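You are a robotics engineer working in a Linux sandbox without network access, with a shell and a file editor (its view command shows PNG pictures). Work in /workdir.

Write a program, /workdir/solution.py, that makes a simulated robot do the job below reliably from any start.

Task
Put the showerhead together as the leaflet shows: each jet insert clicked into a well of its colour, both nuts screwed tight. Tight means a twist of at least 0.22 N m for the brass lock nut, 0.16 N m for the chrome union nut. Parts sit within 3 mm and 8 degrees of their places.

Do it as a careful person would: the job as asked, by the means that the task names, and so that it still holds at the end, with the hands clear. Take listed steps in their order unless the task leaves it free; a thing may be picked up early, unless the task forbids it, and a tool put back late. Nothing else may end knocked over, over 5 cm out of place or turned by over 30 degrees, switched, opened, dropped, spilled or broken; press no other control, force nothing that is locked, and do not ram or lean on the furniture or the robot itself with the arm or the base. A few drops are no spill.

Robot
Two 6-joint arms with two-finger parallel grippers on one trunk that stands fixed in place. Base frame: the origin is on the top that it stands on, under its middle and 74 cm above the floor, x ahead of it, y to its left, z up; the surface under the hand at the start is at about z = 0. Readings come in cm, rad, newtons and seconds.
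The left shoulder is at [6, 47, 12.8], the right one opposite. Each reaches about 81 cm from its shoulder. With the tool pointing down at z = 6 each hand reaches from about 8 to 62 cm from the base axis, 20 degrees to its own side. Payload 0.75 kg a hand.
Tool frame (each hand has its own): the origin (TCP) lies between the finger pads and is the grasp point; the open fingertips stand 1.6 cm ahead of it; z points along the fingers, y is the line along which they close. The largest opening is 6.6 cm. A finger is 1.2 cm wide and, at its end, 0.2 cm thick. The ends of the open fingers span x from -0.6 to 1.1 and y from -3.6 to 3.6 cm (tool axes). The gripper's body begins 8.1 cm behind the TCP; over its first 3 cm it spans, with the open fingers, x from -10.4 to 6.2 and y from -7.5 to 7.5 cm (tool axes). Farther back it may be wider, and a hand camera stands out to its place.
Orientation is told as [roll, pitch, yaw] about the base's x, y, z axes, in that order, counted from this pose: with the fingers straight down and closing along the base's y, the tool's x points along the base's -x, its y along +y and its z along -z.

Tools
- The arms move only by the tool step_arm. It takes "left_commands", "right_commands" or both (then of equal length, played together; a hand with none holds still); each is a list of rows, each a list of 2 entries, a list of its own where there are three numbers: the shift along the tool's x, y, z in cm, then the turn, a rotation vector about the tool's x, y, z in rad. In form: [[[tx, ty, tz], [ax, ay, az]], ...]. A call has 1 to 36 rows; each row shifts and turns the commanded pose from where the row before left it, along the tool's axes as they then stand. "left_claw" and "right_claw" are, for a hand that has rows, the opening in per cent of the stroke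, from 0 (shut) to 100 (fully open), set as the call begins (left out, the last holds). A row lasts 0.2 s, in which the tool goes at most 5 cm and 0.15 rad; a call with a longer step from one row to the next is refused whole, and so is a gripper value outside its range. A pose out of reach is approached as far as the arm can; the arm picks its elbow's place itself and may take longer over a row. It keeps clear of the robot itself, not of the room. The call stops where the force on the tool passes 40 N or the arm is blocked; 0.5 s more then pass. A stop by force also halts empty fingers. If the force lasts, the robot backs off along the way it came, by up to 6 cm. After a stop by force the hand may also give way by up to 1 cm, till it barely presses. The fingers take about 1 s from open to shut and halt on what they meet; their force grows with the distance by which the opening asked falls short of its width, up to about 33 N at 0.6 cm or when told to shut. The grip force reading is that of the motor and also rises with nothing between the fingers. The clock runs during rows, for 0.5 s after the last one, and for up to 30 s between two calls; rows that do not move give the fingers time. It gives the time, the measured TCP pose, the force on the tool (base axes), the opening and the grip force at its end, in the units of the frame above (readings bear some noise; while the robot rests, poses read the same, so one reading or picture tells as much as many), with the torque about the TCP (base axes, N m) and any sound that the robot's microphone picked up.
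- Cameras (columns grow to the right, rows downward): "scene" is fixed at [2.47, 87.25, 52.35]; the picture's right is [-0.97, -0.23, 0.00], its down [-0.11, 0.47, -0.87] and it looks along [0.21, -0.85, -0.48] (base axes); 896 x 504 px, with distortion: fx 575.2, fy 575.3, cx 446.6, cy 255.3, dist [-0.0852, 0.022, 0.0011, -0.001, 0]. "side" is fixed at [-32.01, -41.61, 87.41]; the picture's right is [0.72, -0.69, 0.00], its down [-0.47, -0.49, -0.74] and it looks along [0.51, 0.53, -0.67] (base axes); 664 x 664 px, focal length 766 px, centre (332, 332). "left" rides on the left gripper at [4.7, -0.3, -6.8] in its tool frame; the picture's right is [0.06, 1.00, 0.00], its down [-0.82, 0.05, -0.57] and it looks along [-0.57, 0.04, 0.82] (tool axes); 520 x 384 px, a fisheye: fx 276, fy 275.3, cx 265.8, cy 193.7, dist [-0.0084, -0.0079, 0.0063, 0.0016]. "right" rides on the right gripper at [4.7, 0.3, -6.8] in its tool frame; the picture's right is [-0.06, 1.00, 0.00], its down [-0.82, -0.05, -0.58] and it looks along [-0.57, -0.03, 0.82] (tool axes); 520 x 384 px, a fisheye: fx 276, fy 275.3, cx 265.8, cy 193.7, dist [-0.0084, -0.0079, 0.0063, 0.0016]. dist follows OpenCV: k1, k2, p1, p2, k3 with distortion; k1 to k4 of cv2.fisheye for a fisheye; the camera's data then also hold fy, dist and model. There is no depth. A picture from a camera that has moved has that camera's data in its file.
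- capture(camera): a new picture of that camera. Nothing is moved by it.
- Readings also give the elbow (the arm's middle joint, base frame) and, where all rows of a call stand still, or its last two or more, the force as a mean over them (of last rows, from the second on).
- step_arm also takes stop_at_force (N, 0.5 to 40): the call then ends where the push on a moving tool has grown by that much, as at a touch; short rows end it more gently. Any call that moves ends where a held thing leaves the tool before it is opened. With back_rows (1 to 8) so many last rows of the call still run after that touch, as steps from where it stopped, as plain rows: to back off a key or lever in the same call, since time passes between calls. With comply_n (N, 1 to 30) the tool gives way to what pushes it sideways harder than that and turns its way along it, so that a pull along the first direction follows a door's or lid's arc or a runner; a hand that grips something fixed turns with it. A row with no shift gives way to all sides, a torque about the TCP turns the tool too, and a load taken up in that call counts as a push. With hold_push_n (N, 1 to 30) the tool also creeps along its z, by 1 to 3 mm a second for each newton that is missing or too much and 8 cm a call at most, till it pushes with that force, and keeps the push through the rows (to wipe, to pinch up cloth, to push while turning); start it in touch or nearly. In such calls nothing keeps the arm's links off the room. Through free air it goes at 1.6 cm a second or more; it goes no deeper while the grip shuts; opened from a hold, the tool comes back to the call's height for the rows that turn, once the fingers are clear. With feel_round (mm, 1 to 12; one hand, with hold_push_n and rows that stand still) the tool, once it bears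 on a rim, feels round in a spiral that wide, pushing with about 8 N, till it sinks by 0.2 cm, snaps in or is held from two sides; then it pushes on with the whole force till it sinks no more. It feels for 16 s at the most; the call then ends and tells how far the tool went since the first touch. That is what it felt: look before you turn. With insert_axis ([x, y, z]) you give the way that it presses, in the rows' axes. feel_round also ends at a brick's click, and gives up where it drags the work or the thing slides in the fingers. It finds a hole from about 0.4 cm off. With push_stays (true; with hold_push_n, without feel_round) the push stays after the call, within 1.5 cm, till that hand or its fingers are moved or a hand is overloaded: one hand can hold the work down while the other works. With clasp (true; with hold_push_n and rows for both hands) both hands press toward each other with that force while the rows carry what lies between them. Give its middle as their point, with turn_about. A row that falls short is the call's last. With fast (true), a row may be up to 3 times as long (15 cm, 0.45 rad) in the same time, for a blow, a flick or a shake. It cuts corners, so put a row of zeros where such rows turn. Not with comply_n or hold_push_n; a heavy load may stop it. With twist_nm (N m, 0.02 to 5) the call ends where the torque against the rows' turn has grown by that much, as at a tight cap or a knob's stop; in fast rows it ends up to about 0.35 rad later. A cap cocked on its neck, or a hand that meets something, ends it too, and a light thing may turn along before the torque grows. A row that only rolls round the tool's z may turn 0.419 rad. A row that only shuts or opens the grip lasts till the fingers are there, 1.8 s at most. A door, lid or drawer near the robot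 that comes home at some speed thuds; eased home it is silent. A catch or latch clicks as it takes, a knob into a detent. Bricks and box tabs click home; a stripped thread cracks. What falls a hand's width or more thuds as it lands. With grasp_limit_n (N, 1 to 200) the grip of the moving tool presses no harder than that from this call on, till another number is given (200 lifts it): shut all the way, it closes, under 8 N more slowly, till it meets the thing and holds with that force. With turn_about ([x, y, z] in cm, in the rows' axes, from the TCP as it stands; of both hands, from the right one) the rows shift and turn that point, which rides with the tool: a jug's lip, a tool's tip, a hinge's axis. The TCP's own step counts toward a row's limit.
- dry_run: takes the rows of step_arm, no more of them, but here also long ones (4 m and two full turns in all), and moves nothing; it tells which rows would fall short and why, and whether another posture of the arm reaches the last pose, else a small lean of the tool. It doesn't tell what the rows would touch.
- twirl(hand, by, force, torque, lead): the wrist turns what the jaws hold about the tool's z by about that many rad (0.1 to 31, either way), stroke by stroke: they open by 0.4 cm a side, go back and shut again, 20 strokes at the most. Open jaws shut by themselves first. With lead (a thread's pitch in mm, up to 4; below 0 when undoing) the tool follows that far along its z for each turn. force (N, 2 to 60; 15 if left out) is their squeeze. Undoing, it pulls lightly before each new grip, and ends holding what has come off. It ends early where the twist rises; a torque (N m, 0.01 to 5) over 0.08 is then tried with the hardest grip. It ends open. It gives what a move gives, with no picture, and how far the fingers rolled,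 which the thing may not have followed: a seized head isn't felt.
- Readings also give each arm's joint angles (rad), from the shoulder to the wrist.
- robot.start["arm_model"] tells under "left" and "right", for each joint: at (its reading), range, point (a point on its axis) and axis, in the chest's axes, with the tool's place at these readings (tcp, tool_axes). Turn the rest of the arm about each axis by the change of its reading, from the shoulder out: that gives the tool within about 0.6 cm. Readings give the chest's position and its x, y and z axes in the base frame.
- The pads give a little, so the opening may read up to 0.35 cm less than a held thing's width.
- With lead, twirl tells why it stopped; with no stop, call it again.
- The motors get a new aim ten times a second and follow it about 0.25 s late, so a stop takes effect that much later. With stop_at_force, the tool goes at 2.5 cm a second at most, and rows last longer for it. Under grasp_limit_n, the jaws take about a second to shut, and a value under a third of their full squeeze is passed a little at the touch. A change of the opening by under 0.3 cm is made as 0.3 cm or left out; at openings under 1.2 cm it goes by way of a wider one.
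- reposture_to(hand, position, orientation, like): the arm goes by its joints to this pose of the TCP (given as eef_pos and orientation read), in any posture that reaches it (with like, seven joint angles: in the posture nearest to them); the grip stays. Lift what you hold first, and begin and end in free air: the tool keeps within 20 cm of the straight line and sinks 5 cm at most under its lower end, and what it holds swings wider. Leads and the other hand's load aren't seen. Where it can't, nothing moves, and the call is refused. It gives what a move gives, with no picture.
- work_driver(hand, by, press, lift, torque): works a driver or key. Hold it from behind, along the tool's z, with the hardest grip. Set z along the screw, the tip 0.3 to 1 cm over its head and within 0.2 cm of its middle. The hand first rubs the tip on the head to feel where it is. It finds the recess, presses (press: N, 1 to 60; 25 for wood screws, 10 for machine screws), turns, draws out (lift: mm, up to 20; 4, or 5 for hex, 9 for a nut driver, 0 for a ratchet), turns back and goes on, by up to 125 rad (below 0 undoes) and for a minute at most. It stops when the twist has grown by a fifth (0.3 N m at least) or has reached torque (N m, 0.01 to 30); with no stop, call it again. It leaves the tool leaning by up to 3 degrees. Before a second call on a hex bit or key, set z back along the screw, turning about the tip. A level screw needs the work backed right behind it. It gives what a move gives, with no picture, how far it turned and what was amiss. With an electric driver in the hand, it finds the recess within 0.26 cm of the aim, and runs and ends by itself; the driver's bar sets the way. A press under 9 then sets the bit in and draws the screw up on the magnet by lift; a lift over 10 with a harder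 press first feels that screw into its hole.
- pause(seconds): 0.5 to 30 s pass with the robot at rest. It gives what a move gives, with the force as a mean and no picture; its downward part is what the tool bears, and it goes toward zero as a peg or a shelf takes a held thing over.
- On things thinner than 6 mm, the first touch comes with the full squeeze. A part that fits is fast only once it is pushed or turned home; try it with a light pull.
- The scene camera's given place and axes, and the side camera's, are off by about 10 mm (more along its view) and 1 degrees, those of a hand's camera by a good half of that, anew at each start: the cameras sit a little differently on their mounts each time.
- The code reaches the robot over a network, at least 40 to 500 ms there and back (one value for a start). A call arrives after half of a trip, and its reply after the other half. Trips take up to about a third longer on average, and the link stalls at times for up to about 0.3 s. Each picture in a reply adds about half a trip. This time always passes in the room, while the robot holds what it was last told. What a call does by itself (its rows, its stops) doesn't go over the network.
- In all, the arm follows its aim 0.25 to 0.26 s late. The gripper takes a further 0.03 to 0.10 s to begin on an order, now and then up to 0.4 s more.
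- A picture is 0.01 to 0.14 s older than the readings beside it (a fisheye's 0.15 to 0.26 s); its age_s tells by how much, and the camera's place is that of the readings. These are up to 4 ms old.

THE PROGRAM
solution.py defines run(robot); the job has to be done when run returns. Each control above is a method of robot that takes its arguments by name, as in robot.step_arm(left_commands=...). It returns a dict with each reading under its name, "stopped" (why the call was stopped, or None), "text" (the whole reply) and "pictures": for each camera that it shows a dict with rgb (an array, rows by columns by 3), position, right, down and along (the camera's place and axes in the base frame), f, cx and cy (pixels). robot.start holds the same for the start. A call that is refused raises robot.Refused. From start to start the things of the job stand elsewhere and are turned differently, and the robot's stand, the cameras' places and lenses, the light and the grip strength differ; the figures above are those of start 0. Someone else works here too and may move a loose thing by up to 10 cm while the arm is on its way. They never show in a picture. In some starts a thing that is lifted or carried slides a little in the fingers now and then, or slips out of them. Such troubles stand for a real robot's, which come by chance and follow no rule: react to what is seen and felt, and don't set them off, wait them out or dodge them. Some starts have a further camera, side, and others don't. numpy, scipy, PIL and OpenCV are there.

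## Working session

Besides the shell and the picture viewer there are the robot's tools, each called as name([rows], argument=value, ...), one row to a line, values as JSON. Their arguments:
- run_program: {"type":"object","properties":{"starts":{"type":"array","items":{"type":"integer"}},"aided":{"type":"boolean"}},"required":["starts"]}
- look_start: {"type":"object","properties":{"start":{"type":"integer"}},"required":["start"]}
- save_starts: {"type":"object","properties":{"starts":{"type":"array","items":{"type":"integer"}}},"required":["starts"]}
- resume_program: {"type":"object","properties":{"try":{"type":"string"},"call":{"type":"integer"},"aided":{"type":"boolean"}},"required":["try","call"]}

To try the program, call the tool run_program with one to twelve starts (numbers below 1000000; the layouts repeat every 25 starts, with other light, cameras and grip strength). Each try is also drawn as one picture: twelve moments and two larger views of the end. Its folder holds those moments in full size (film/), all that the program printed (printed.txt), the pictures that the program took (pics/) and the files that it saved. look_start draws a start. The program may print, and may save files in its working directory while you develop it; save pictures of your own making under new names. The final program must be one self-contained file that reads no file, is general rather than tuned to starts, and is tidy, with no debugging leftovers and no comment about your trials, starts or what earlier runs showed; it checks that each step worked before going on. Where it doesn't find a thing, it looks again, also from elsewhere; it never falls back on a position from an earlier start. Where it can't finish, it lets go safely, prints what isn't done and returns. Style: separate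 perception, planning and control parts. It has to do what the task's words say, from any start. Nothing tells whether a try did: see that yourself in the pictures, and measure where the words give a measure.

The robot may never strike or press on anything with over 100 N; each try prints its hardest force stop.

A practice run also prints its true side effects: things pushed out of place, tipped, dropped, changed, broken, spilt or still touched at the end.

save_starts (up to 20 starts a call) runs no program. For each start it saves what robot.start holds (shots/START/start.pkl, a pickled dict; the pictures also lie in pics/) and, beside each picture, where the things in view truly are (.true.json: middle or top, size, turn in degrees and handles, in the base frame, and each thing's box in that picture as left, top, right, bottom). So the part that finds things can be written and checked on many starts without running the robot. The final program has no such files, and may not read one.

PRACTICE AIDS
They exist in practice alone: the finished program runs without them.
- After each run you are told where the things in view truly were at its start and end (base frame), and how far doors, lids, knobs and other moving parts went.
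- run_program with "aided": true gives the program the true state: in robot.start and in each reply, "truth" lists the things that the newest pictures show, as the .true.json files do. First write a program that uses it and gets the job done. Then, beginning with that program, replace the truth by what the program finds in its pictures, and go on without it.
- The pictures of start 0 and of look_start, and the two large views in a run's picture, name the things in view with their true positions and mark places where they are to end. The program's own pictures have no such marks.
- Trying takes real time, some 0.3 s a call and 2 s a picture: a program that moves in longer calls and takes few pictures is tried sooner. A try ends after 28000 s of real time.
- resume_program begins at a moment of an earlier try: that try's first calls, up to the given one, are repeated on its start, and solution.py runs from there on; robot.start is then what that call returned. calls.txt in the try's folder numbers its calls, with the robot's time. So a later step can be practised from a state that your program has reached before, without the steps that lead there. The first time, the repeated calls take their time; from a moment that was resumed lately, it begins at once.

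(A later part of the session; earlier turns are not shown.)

```bash
cd /workdir && cat src/60_arm* src/70_handling*
```

```text
# =============================================================================
# Control: one arm
# =============================================================================

STILL = [[0.0, 0.0, 0.0], [0.0, 0.0, 0.0]]
# Paces, as shares of the full one.
CREEP, SLOW = 0.07, 0.4


class Arm:
    """Moves a tool to true poses, making up for the joints' friction.

    Friction acts like play: a joint only follows once its command leads by a few mrad. The arm
    keeps track of how much of that play is taken up, and leads the command accordingly.
    """

    PLAY = np.array([0.003, 0.011, 0.0075, 0.003, 0.0033, 0.002])
    STIFFNESS = np.array([100.0, 530.0, 170.0, 40.0, 90.0, 30.0])
    # A greater lag than these, at rest and under load, means that the robot has set the command by itself.
    MOST_SAG, MOST_LEAD = 0.02, 0.12
    ROW_SHIFT, ROW_TURN, ROWS = 3.6, 0.115, 36

    def __init__(self, robot, side):
        self.robot, self.side = robot, side
        self.model = ArmModel(robot.start, side)
        self.bias, self.offsets, self.cast = np.zeros(6), [], None
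        self.load, self.snapped = None, False
        self.read(robot.start)
        self.aim = self.joints.copy()

    def read(self, reply):
        self.snapped |= "snap" in reply["text"]
        axes = Rotation.from_euler("xyz", reply[self.side + "_orientation"]).as_matrix() @ FINGERS_DOWN
        joints = np.array(reply[self.side + "_joint angles"])[self.model.used]
        self.reported = frame(reply[self.side + "_eef_pos"], axes)
        exact = self.model.joints_at(nudged(self.reported, np.median(self.offsets or [np.zeros(6)], axis=0)), joints)
        self.joints = first([exact, joints])
        self.opening = reply[self.side + "_gripper_width"]
        self.force = np.array(reply.get(self.side + "_mean force", reply[self.side + "_contact_force"]))
        self.twist = -axes[:, 2] @ reply[self.side + "_torque"]

    @property
    def pose(self):
        return self.model.tool(self.joints)

    def look(self):
        """A view from the hand. Its readings lie a little off those of the moves, which are made to agree with it."""
        picture = self.robot.capture(camera=self.side)["pictures"][self.side]
        view = View(picture, self.model, self.joints, self.opening, self.cast)
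        self.offsets.append(difference(self.model.chain(view.readings)[0], self.reported))
        self.joints, self.cast = view.readings, view.cast
        return view

    def step(self, rows, opening=None, **options):
        if opening is not None:
            options[self.side + "_claw"] = float(np.clip(100 * opening / FULL_OPENING, 0, 100))
        try:
            reply = self.robot.step_arm(**{self.side + "_commands": rows}, **options)
        except self.robot.Refused as refusal:
            raise Trouble(f"a move of the {self.side} arm was refused: {refusal}") from refusal
        self.read(reply)
        return reply

    def shut(self, force):
        self.step([STILL] * 7, 0.0, grasp_limit_n=force)

    def open(self, opening):
        self.relax()
        self.step([STILL] * 4, opening)
        self.load = None

    def rows_through(self, aims):
        """Rows that take the command through these joint aims."""
        rows, previous = [], self.model.chain(self.aim)[0]
        for aim in aims:
            pose = self.model.chain(aim)[0]
            move = inverse(previous) @ pose
            shift, turn = move[:3, 3], rotation_vector(move[:3, :3])
            parts = int(max(np.linalg.norm(shift) / 4.9, np.linalg.norm(turn) / 0.148)) + 1
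            for k in range(parts):
                rows.append([(rotation(-turn * k / parts) @ shift / parts).tolist(), (turn / parts).tolist()])
            previous = pose
        return rows

    def command(self, aims, opening=None, rest=0, **options):
        """Takes the command through joint aims; tells whether the arm went along to the end."""
        rows = self.rows_through(aims) + [STILL] * rest
        for part in np.array_split(np.arange(len(rows)), -(-len(rows) // self.ROWS)):
            reply = self.step([rows[i] for i in part], opening, **options)
            if reply["stopped"] or "out of reach" in reply["text"]:
                self.start_afresh()
                return False
            opening = None
        self.aim = aims[-1]
        if np.abs(self.aim - self.joints).max() > self.MOST_LEAD:
            self.start_afresh()
            return False
        return True

    def start_afresh(self):
        """After the robot has set the command by itself, takes it to lie where the tool is."""
        self.aim = self.joints.copy()

    def follow(self, path, opening=None, rest=0, **options):
        """Goes through joint readings, one a row; tells whether it got to the end unstopped."""
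        direction, previous, turning_point, aims = np.zeros(6), self.joints, self.joints, [self.aim]
        for joints in path:
            moves = np.abs(joints - previous) > 0.0006
            turning_point = np.where(moves & (np.sign(joints - previous) != direction), previous, turning_point)
            direction = np.where(moves, np.sign(joints - previous), direction)
            previous = np.where(moves, joints, previous)
            aims.append(np.where(direction != 0, joints + self.bias + self.PLAY * direction, self.aim))
        aims[0] = (aims[0] + aims[1]) / 2
        if not self.command(aims, opening, rest, **options):
            return False
        if np.linalg.norm(self.force) < 4.5:
            lead = self.aim - self.joints
            trust = np.clip((self.joints - turning_point) * direction / 0.015, 0.0, 1.0) * np.where(
                np.abs(self.joints - turning_point) < 0.04, 0.5, 1.0)
            self.bias = np.clip(self.bias + trust * (lead - self.PLAY * direction - self.bias),
                                lead - 1.15 * self.PLAY, lead + 1.15 * self.PLAY)
        if np.abs(self.bias).max() > self.MOST_SAG:
            self.aim, self.bias = self.aim - self.bias, np.zeros(6)
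        return True

    def push(self, force):
        """Leads the command so that the tool's push on what it touches comes nearer to straight down with this force."""
        jacobian = self.model.jacobian(self.joints, apply(self.pose, FINGERTIP))[:3] / 100
        step = jacobian.T @ (self.force - force * UP) / self.STIFFNESS * [0, 1, 1, 0, 1, 0]
        return self.command([self.aim + share * step for share in (0.3, 0.6, 0.85, 1.0)], rest=3)

    def relax(self):
        """Takes back the command's lead, so that the tool no longer presses on anything."""
        slack = np.clip(self.aim, *(self.joints + self.bias + side * self.PLAY for side in (-1, 1)))
        if np.abs(slack - self.aim).max() > 0.002:
            self.command([(self.aim + slack) / 2, slack])

    def path(self, postures, pace):
        """Joint readings, one a row, that sweep through the postures and slow down at each."""
        path, joints = [], self.joints
        for posture in postures:
            if posture is not postures[-1] and np.abs(posture - joints).max() < 0.01:
                continue
            knots, joints = np.array([joints] + sweep(self.model, joints, posture)), posture
            poses = [self.model.tool(knot) for knot in knots]
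            steps = np.array([difference(*pair) for pair in zip(poses[1:], poses)])
            rows = np.maximum(np.linalg.norm(steps[:, :3], axis=1) / self.ROW_SHIFT,
                              np.linalg.norm(steps[:, 3:], axis=1) / self.ROW_TURN) / pace
            lengths = np.r_[0.0, np.cumsum(rows + 1e-6)]
            speeds = np.r_[np.ones(int(lengths[-1]) + 1), 0.4, 0.1]
            marks = np.cumsum(speeds) / speeds.sum() * lengths[-1]
            path += list(np.array([np.interp(marks, lengths, column) for column in knots.T]).T)
        return path

    def travel(self, postures, pace=1.0, **options):
        return self.follow(self.path(postures, pace), **options)

    def move(self, pose, pace=1.0, **options):
        """Goes straight to a tool pose nearby; tells whether it got there unstopped."""
        posture = self.model.readings_for(pose, self.joints, slack=True)
        return posture is not None and self.travel([posture], pace, **options)

    def settle(self, goal, point=FINGERTIP, tolerance=(0.06, 0.15)):
        """Brings a point of the tool to goal, to within a level and an upright tolerance; gives what is missing."""
        for attempt in range(8):
            here = apply(self.pose, point)
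            miss = goal - here
            if attempt == 7 or (np.hypot(*miss[:2]) < tolerance[0] and abs(miss[2]) < tolerance[1]):
                return miss
            outward = heading(bearing(here - self.model.shoulder))
            axes = np.array([cross(UP, outward), UP, outward])
            errors, jacobian = axes @ miss, axes @ self.model.jacobian(self.joints, here)[:3]
            wanted = np.abs(errors) > [0.55 * tolerance[0], 0.8 * tolerance[1], 0.55 * tolerance[0]]
            wanted[2] |= wanted[1]
            joints = np.array([0, 1, 4 if abs(errors[2]) < 0.3 else 2])[wanted]
            step = np.zeros(6)
            step[joints] = np.linalg.solve(jacobian[wanted][:, joints], errors[wanted])
            self.follow([self.joints + share * step for share in (0.4, 0.75, 1.0)])

    def twist_to(self, pose, sway):
        """Goes to a tool pose nearby while the wrist turns to and fro once; tells whether it got there unstopped."""
        posture = self.model.readings_for(pose, self.joints, slack=True)
        turns = np.interp(np.arange(1, 17), [0, 4, 12, 16], [0.0, sway, -sway, 0.0])
        return posture is not None and self.follow(np.linspace(self.joints, posture, 17)[1:] + np.outer(turns, np.eye(6)[5]), rest=2)

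    def lower(self, tool, heights, firmness=4.5, sway=0.0):
        """Goes down by way of these heights over a tool pose, until the tool bears on something; tells whether it does."""
        free = np.clip(self.force[2], 0.0, 3.0)
        for pose in (shifted(tool, height * UP) for height in heights):
            if not (self.twist_to(pose, sway) if sway else self.move(pose, CREEP, rest=2)) or self.force[2] > free + firmness:
                return True
        return False
# =============================================================================
# Control: looking round, and taking and putting down parts
# =============================================================================

# Where to look for the face plate, and from which sides: distance, turn, pitch and roll.
PLATE_SEARCH = ((32.0, 8.0), (32.0, 24.0), (32.0, -8.0), (20.0, 8.0), (44.0, 12.0))
CALIBRATION_VIEWS = {"left": ((19, -70, 0, 0), (19, 70, 10, 0), (19, 0, -25, 0), (19, 0, 10, 22)),
                     "right": ((19, -45, 0, 0), (19, 45, 0, 0), (19, 0, -25, 0), (19, 0, 0, 22))}
SEARCH_VIEWS = ((26, 0), (28, 60), (28, -60), (28, 130, 0), (28, -130, 0))


class Handling:
    """Both arms, of which one works while the other is parked. The builder mounts; the helper passes parts to it."""

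    def __init__(self, robot):
        self.builder, self.helper = self.arms = Arm(robot, "left"), Arm(robot, "right")
        self.world = World([arm.model.shoulder for arm in self.arms])
        self.at_work = list(self.arms)

    def go(self, arm, posture, opening=None):
        """Takes an arm to a posture by a clear way."""
        for other in self.at_work:
            if other is not arm:
                self.travel(other, parking_place(other.model))
        self.at_work = [arm]
        self.travel(arm, posture, opening)

    def travel(self, arm, posture, opening=None):
        points = hand_points(round(max(arm.opening, opening or 0.0), 1))
        if arm.load is not None:
            points = np.vstack([points, apply(arm.load.hold, arm.load.shape.surface)])
        way = None if posture is None else route(arm.model, Space(self.world), arm.joints, posture, points)
        if way is None:
            raise Blocked(f"the {arm.side} arm has no clear way")
        pace = 1.0 if arm.load is None else 0.7
        arrived = all(arm.travel(legs, pace, opening=opening, rest=1) for legs in (way[:-1], way[-1:]) if legs)
        self.check_grip(arm)
        if not arrived:
            raise Blocked(f"the {arm.side} arm was stopped on its way")

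    def finish(self):
        """Puts down what is still held, and takes the hands clear."""
        for arm in self.arms:
            with contextlib.suppress(Trouble):
                if arm.load is not None:
                    self.put_down(arm)
            with contextlib.suppress(Trouble):
                if arm.load is not None:
                    arm.lower(arm.pose, np.arange(-0.5, -30.0, -0.5))
                    arm.open(min(arm.opening + 1.6, FULL_OPENING))
                    self.lift(arm, 3.5)
            with contextlib.suppress(Trouble):
                if arm in self.at_work:
                    self.travel(arm, parking_place(arm.model))

    def look_at(self, arm, target, sides):
        """A view of the target from the first of these sides where the hand has room."""
        space, points = Space(self.world), hand_points(FULL_OPENING)
        for posture in (viewpoint(arm.model, target, *side) for side in sides):
            if posture is not None and space.gap(apply(arm.model.tool(posture), points)) > 1.2:
                with contextlib.suppress(Blocked):
                    self.go(arm, posture, None if arm.load else FULL_OPENING)
                    return arm.look()
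        raise Blocked(f"the {arm.side} hand has no room to look")

    def calibrate(self):
        """Finds the kit, and with it each arm's errors."""
        calibration = Calibration()
        for arm in self.arms:
            for (x, y), turn in zip(PLATE_SEARCH * 2, itertools.cycle((0, 30, -30))):
                target = np.array([x, y, WELL_TOP]) if self.world.kit is None else self.world.kit.stem(WELL_TOP)
                view = self.look_at(arm, target, [(25, turn, 15)])
                if calibration.add_fingers(view) and calibration.add_kit(view):
                    break
            else:
                raise Trouble(f"the {arm.side} hand's camera does not show the face plate")
            self.world.kit = calibration.kit
            for distance, turn, pitch, roll in CALIBRATION_VIEWS[arm.side]:
                for extra in (0, 15, -15):
                    side = (distance + abs(extra) / 5, turn + extra, pitch, roll)
                    if calibration.add_kit(self.look_at(arm, calibration.kit.stem(WELL_TOP), [side])):
                        break

    def search(self, shapes, most_looks):
        """Looks round until none of these shapes is missing: at the ground, and for inserts also at the face plate."""
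        for count in range(most_looks):
            missing = set(shapes) & set(self.world.missing())
            if not missing:
                return
            turn = 0 if count < 12 else (35, -35, 0)[count % 3]
            with contextlib.suppress(Trouble):
                if count >= 12 and count % 4 == 0 and missing & set(INSERTS.values()):
                    self.world.scan_plate(self.look_at(self.builder, self.world.kit.stem(WELL_TOP), [(19, 2 * turn, 15)]))
                else:
                    arm, spot = next_look(self.world, self.arms, self.at_work)
                    self.world.count_look(spot)
                    self.world.update(self.look_at(arm, spot, [(26, turn), *SEARCH_VIEWS]))

    def look_closely(self, part):
        """Makes sure of how a part lies or leans, by a near view of its top."""
        middle = part.shape.middle(part.pose)
        arm = self.builder if flat_distance(middle, self.builder.model.shoulder) < 54 else self.helper
        facing = bearing(-part.pose[:3, 2]) - bearing(middle - arm.model.shoulder)
        sides = [(distance, np.degrees(wrapped(facing + aside)), -10) for distance in (15, 17.5)
                 for aside in (0.0, 0.6, -0.6, np.pi, 1.2, -1.2)]
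        seen = self.world.inspect(self.look_at(arm, middle, sides + [(24, 0)]), part)
        if seen is not None:
            self.world.replace(seen, seen._replace(sure=True))

    def choose(self, shapes, failed):
        """The part of one of these shapes that is easiest to take, and how to take it."""
        for _ in range(6):
            self.search(shapes, 40)
            parts = [part for shape in shapes for part in self.world.found(shape)[:self.world.left_to_mount(shape)]]
            doubtful = [part for part in parts if tilt_of(part.pose) > 3.0 and not part.sure]
            if not doubtful:
                break
            for part in doubtful:
                self.look_closely(part)
        plans, models = [], [arm.model for arm in self.arms]
        for part in sorted(parts, key=lambda part: tilt_of(part.pose)):
            grasp = Planner(self.world, self.builder.model, part, failed).best_grasp(models, part.pose)
            plans += [] if grasp is None else [(part, grasp)]
            if grasp is not None and grasp.cost < 0.3:
                break
        if not plans:
            for part in parts:
                self.look_closely(part)
            raise Trouble("it cannot be taken where it lies" if parts else "it is not to be found")
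        return min(plans, key=lambda plan: plan[1].cost)

    def fetch(self, shapes):
        """Gets a part of one of these shapes into the builder's hand, in a hold from above."""
        failed = []
        for _ in range(14):
            for arm in self.arms:
                if arm.load is not None and (arm is self.helper or not upright(arm.load.hold)):
                    self.put_down(arm)
            if self.builder.load is not None:
                return
            part, grasp = self.choose(shapes, failed)
            try:
                self.take(self.builder if grasp.model is self.builder.model else self.helper, part, grasp)
            except Trouble as trouble:
                print(f"{part.shape.name}: {trouble}")
                failed.append(grasp.tool)
        raise Trouble("it could not be taken")

    def take(self, arm, part, grasp):
        """Takes a part up, by a near look at where it is."""
        shape = part.shape
        self.go(arm, arm.model.readings_for(backed_off(grasp.tool, grasp.hover)), grasp.opening)
        view = arm.look()
        seen = self.world.inspect(view, part)
        self.world.update(view)
        if seen is None or moved(part, seen):
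            raise Trouble("it is not where it was")
        tool = tool_for(grasp.hold, seen.pose, grasp.tool[:3, :3])
        if not self.close_in(arm, tool):
            arm.move(backed_off(tool, grasp.hover), SLOW)
            raise Trouble("the fingers do not get round it")
        if shape is WASHER and seen.level < self.world.kit.place[2] + BOARD_TOP + 0.3:
            arm.lower(tool, (-0.1, -0.2, -0.3, -0.4), 3.0)
            arm.relax()
        hold = inverse(arm.pose) @ seen.pose
        arm.shut(GRIPS[shape].force)
        if not fits_between(Load(shape, hold), arm.opening):
            arm.open(grasp.opening)
            arm.move(backed_off(tool, grasp.hover), SLOW)
            raise Trouble("the fingers missed it")
        self.world.clear(seen)
        arm.load = Load(shape, shifted(hold, [0.0, -shape.middle(hold)[1], 0.0]))
        self.lift(arm, 3.5)
        self.check_hold(arm)

    @staticmethod
    def close_in(arm, tool):
        """Brings the open fingers round a part, along their length; tells whether they got there freely."""
        for distance, pace in ((0.7, SLOW), (0.3, CREEP), (0.0, CREEP)):
            if not arm.move(backed_off(tool, distance), pace) or -arm.force @ tool[:3, 2] > 10.0:
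                return False
        return np.linalg.norm(arm.settle(apply(tool, FINGERTIP), FINGERTIP, (0.1, 0.15))) < 0.4

    def lift(self, arm, height):
        start = arm.pose
        arm.move(shifted(start, 0.5 * UP), 2 * CREEP)
        arm.travel(raised(arm.model, arm.joints, start[2, 3] + height)[-1:], SLOW, rest=1)
        self.check_grip(arm)

    def check_grip(self, arm):
        if arm.load is not None and not fits_between(arm.load, arm.opening):
            self.world.look_again(arm.pose[:3, 3] * [1, 1, 0])
            name, arm.load = arm.load.shape.name, None
            raise Trouble(f"the {name} slipped out of the fingers")

    def check_hold(self, arm, least_slip=0.0):
        """Sees how the part now lies in the fingers."""
        self.check_grip(arm)
        hold, share = (None, 0.0) if askew(arm.load.hold) else fit_held(arm.look(), *arm.load)
        if share > 0.3 and np.linalg.norm((hold - arm.load.hold)[:3, 3]) >= least_slip:
            arm.load = arm.load._replace(hold=hold)
        return arm.load.hold

    def put_down(self, arm):
        """Lets go of the held part on a free spot, standing if that can be."""
        shape, hold = arm.load
        planner = Planner(self.world, self.builder.model, Part(shape, arm.pose @ hold))
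        placing = planner.placing(arm.model, hold) or planner.any_placing(arm.model, hold)
        if placing is None:
            raise Trouble(f"there is no room to put down the {shape.name}")
        self.go(arm, arm.model.readings_for(shifted(placing.tool, 1.5 * UP)))
        level, hold = shape.lowest(placing.rest), self.check_hold(arm)
        tool = lowered(placing.tool, arm.load, level)
        arm.move(shifted(tool, 0.7 * UP), SLOW / 2)
        arm.lower(tool, (0.35, 0.1, -0.1, -0.3), 3.5)
        self.check_grip(arm)
        arm.open(min(arm.opening + 1.6, FULL_OPENING))
        self.lift(arm, 3.5)
        part = Part(shape, placing.rest, level)
        self.world.loose.append(part)
        if tilt_of(tool @ hold) > 5.0:
            self.world.inspect(self.look_at(arm, shape.middle(part.pose), [(17, turn) for turn in (0, 60, -60)]), part)
```

```bash
cd /workdir && cat src/75_assembly* src/80_job*; cat ed.py
```

```text
# =============================================================================
# Control: mounting the parts
# =============================================================================

# The twist that a nut needs, in N m, and its thread's pitch.
THREADS = {LOCK_NUT: (0.22, 0.14), UNION_NUT: (0.16, 0.16)}
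# How far the wrist turns a nut in one stroke, and how far it twists a part to and fro that sticks; in rad.
STROKE, SWAY = 4.8, 0.4
# Where to try a part in turn, as shifts from where its place is seen to be.
TRIALS = [np.zeros(3)] * 2 + [size * heading(np.radians(turn)) for size, turns in ((0.15, (0, 180, 90, 270)), (0.28, (45, 225, 135, 315)))
                              for turn in turns]


class Assembly(Handling):
    """Builds the showerhead up on its face plate."""

    def __init__(self, robot):
        super().__init__(robot)
        self.stack, self.begun, self.plate_in_doubt = None, None, False

    def prepare(self):
        self.calibrate()
        self.stack = Stack(self.world.kit)
        self.search(PARTS_LIST, 24)
        self.stack.measure(self.look_at_stack(WELL_TOP))

    def look_at_stack(self, height, turn=0):
        """Two slanting views of the plate's axis at this height, from both sides of a turn."""
        arm, target = self.builder, apply(self.stack.pose, height * UP)
        nearer = np.sign(wrapped(bearing(-arm.pose[:3, 0]) - bearing(target - arm.model.shoulder))) or 1.0
        return [self.look_at(arm, target, [(distance, turn + side * 50, -10) for distance in (16, 18, 20, 22)])
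                for side in (nearer, -nearer)]

    def mount(self, shapes):
        """Mounts a part of one of these shapes. One that was begun and let go may have come to rest at its place."""
        arm = self.builder
        if self.begun is not None and arm.load is None and self.views_in_place(self.begun, SEATS[self.begun].rest):
            self.return_to(self.begun)
        else:
            self.fetch(shapes)
            self.put_on(arm.load.shape)
        if self.begun in THREADS:
            self.screw_on(self.begun)
        self.lift(arm, 3.5)
        self.confirm(self.begun)

    def put_on(self, shape):
        """Puts the held part onto its place and lets go of it; an insert is clicked in."""
        arm = self.builder
        if self.plate_in_doubt:
            self.stack.measure(self.look_at_stack(SEATS[shape].entry + 3.0))
        yaw, self.begun, self.plate_in_doubt = mounting_yaw(arm.model, self.stack, shape), shape, True
        self.go(arm, arm.model.readings_for(self.tool_over_place(SEATS[shape].entry + 1.3, yaw)))
        arm.snapped = False
        self.set_in(yaw)
        if shape in INSERTS.values():
            clicked = self.press(26.0)
            arm.open(arm.opening + 1.0)
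            if not clicked:
                self.press_with_fingertips(shape, yaw)
        else:
            arm.open(arm.opening + GRIPS[shape].width / 2.5)

    def return_to(self, shape):
        """Takes up the work on a part that rests at its place: an insert is pressed, a nut gets the fingers round it."""
        arm, yaw = self.builder, mounting_yaw(self.builder.model, self.stack, shape)
        tool = tool_for(hold_for(shape, 0.0), self.stack.target(shape, SEATS[shape].rest), tool_axes(yaw))
        self.go(arm, arm.model.readings_for(shifted(tool, 3.0 * UP)), GRIPS[shape].width + 1.6)
        if shape in INSERTS.values():
            self.press_with_fingertips(shape, yaw)
        elif shape in THREADS and not self.close_in(arm, tool):
            self.lift(arm, 3.5)
            raise Trouble("the fingers do not get round it")

    def tool_over_place(self, height, yaw, shift=0.0):
        """The tool pose that has the foot of the builder's load at this height over its place."""
        shape, hold = self.builder.load
        return tool_for(hold, shifted(self.stack.target(shape, height), shift), tool_axes(yaw))

    def set_in(self, yaw):
        """Brings the held part over its place and lowers it, with small shifts in turn, until it rests there."""
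        arm, seat = self.builder, SEATS[self.builder.load.shape]
        for shift in TRIALS:
            foot = self.check_hold(arm)[:3, 3]
            tool = self.tool_over_place(0.0, yaw, shift)
            for height in (0.8, 0.5, 0.25):
                arm.move(shifted(tool, (seat.entry + height) * UP), CREEP)
            miss = arm.settle(apply(tool, foot) + (seat.entry + 0.25) * UP, foot, (0.08, 0.2))
            if np.hypot(*miss[:2]) < 0.4 and self.slide_on(tool):
                return
            arm.relax()
            arm.move(self.tool_over_place(seat.entry + 1.3, yaw), SLOW / 2, rest=1)
        raise Trouble("it does not go onto its place")

    def slide_on(self, tool):
        """Takes the held part straight down; tells whether it came to rest. Rubber only slides while it is twisted."""
        arm, shape = self.builder, self.builder.load.shape
        seat, sway = SEATS[shape], 0.0 if shape in INSERTS.values() else SWAY
        arm.lower(tool, descent(seat), sway=sway * (shape is WASHER))
        if self.height_of_load() > seat.rest + 0.22 and shape is not WASHER:
            arm.push(10.0)
            arm.lower(tool, [height for height in descent(seat) if height < self.height_of_load() - 0.2], 8.0, sway)
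        self.check_hold(arm, least_slip=0.35)
        return self.height_of_load() < seat.rest + 0.25

    def height_of_load(self):
        return apply(inverse(self.stack.pose), (self.builder.pose @ self.builder.load.hold)[:3, 3])[2]

    def press_with_fingertips(self, shape, yaw):
        """Presses on the top of the insert that rests in its well, with the fingers nearly shut."""
        arm, top = self.builder, self.stack.target(shape, SEATS[shape].rest + shape.height)[:3, 3]
        tool = frame(top - tool_axes(yaw) @ FINGERTIP, tool_axes(yaw))
        arm.move(shifted(tool, 1.0 * UP), SLOW / 2)
        arm.step([STILL] * 5, 0.6)
        arm.move(shifted(tool, 0.4 * UP), CREEP)
        arm.settle(top + 0.4 * UP, FINGERTIP, (0.12, 0.2))
        arm.lower(tool, (0.1, -0.15, -0.4, -0.6))
        self.press(31.0)
        arm.relax()

    def press(self, most):
        """Presses down ever harder, until an insert clicks or the force has grown to most; tells whether it clicked."""
        arm = self.builder
        for _ in range(7):
            if arm.snapped or arm.force[2] > most or not arm.push(min(max(arm.force[2], 8.0) + 9.0, most + 5.0)):
                break
        return arm.snapped

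    def screw_on(self, shape):
        """Turns the nut that rests on its thread, stroke by stroke, until it is tight."""
        arm, (needed, pitch), seat = self.builder, THREADS[shape], SEATS[shape]
        height, nearly_tight, free = seat.rest, False, []
        for _ in range(16):
            height = self.grip_nut(shape, height)
            if nearly_tight:
                twist = self.tighten(1.55 * needed, np.median(free))
                nearly_tight = twist > 0.65 * needed
                if twist > 1.25 * needed:
                    arm.open(arm.opening + 1.3)
                    return
            else:
                nearly_tight = not self.turn_nut(pitch, free)
            arm.open(arm.opening + 1.3)
        raise Trouble("it does not get tight")

    def grip_nut(self, shape, height):
        """Grips the nut round the wrist's own axis, with the wrist turned back; gives the nut's height."""
        arm = self.builder
        arm.travel([np.r_[arm.joints[:5], STROKE / 2]], 1.25, rest=1)
        fit = self.stack.sight([arm.look()], shape, height)
        if fit.share > 0.4:
            height = float(np.clip(fit.pose[2, 3] - self.stack.pose[2, 3], SEATS[shape].home, SEATS[shape].rest + 0.3))
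        foot = (fit.pose if fit.share > 0.4 else self.stack.target(shape, height))[:3, 3]
        tips = np.r_[foot[:2], self.stack.pose[2, 3] + height + GRIPS[shape].tips]
        axes = turn_onto(arm.pose[:3, 2], -UP) @ arm.pose[:3, :3]
        arm.move(frame(tips + FINGERTIP[2] * UP, axes), CREEP)
        arm.settle(tips, FINGERTIP * UP, (0.08, 0.12))
        arm.shut(GRIPS[shape].force)
        return height

    def turn_nut(self, pitch, free):
        """One stroke, sinking with the thread; tells whether it ran freely to its end, and notes the twist of that."""
        arm, start = self.builder, self.builder.joints
        end = arm.model.readings_for(shifted(arm.pose, -(0.04 + pitch * STROKE / (2 * np.pi)) * UP), start, slack=True)
        for quarter in np.array_split(np.linspace(start, end - [0, 0, 0, 0, 0, STROKE], 49)[1:], 4):
            if not arm.follow(quarter, twist_nm=0.1):
                free += [0.1] * (not free)
                return False
            free.append(arm.twist)
        return True

    def tighten(self, goal, free):
        """Turns on in small steps until the twist beyond that of a free run reaches goal; gives the most that it did.

        Readings are noisy, so it goes by the mean of two in a row.
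        """
        arm, most, twists = self.builder, 0.0, [0.0]
        for step in range(40):
            arm.command([arm.aim - [0, 0, 0, 0, 0, 0.035]])
            twists.append(arm.twist - free)
            most = max(most, np.mean(twists[-2:]))
            if most >= goal or (step > 14 and most < 0.4 * goal):
                break
        return most

    def views_in_place(self, shape, height):
        """Views that show a part seated at its place, down to this height; or None. One that sits crooked is loose."""
        expected, crooked = Part(shape, self.stack.target(shape, height), score=0.0), []
        self.world.loose.append(expected)
        for turn in (0, 35, -35):
            views = self.look_at_stack(SEATS[shape].home + shape.height / 2, turn)
            fit = self.stack.find(views, shape, height)
            if fit is not None and self.stack.seats(shape, fit.pose, height):
                self.world.clear(expected)
                return views
            crooked += [] if fit is None else [fit]
            if len(crooked) == 2:
                break
        self.world.clear(expected)
        if crooked:
            pose = max(crooked, key=lambda fit: fit.share).pose
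            self.world.loose.append(Part(shape, pose, shape.lowest(pose), sure=True))
        return None

    def confirm(self, shape):
        """Sees that the part just mounted is home, and where the plate now is."""
        views = self.views_in_place(shape, SEATS[shape].home)
        if views is None:
            raise Trouble("it is not seen seated at its place")
        self.world.mounted.append(Part(shape, self.stack.target(shape, SEATS[shape].home)))
        self.stack.add(shape)
        self.begun, self.plate_in_doubt = None, not self.stack.measure(views)
# =============================================================================
# The job
# =============================================================================

def mount_next(assembly):
    """Mounts the part that is next in the leaflet's order, the inserts in any order; tells whether that worked."""
    left = assembly.world.to_mount()
    shapes = [shape for shape in INSERTS.values() if shape in left] or left[:1]
    for _ in range(5):
        try:
            assembly.mount(shapes)
            return True
        except Trouble as trouble:
            print(f"{' or '.join(shape.name for shape in shapes)}: {trouble}")
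    return False


def build(assembly):
    while assembly.world.to_mount() and mount_next(assembly):
        pass


def run(robot):
    assembly = Assembly(robot)
    try:
        assembly.prepare()
        build(assembly)
    except Exception as error:
        print(f"The work had to stop: {error}")
    assembly.finish()
    left = [shape.name for shape in assembly.world.to_mount()]
    print("Not mounted: " + ", ".join(left) if left else "The showerhead is put together.")
def sub(f,*pairs):
    f='/workdir/'+f;s=open(f).read()
    for a,b in zip(pairs[::2],pairs[1::2]):
        assert s.count(a)==1,(f,s.count(a),a)
        s=s.replace(a,b)
    open(f,'w').write(s)
```

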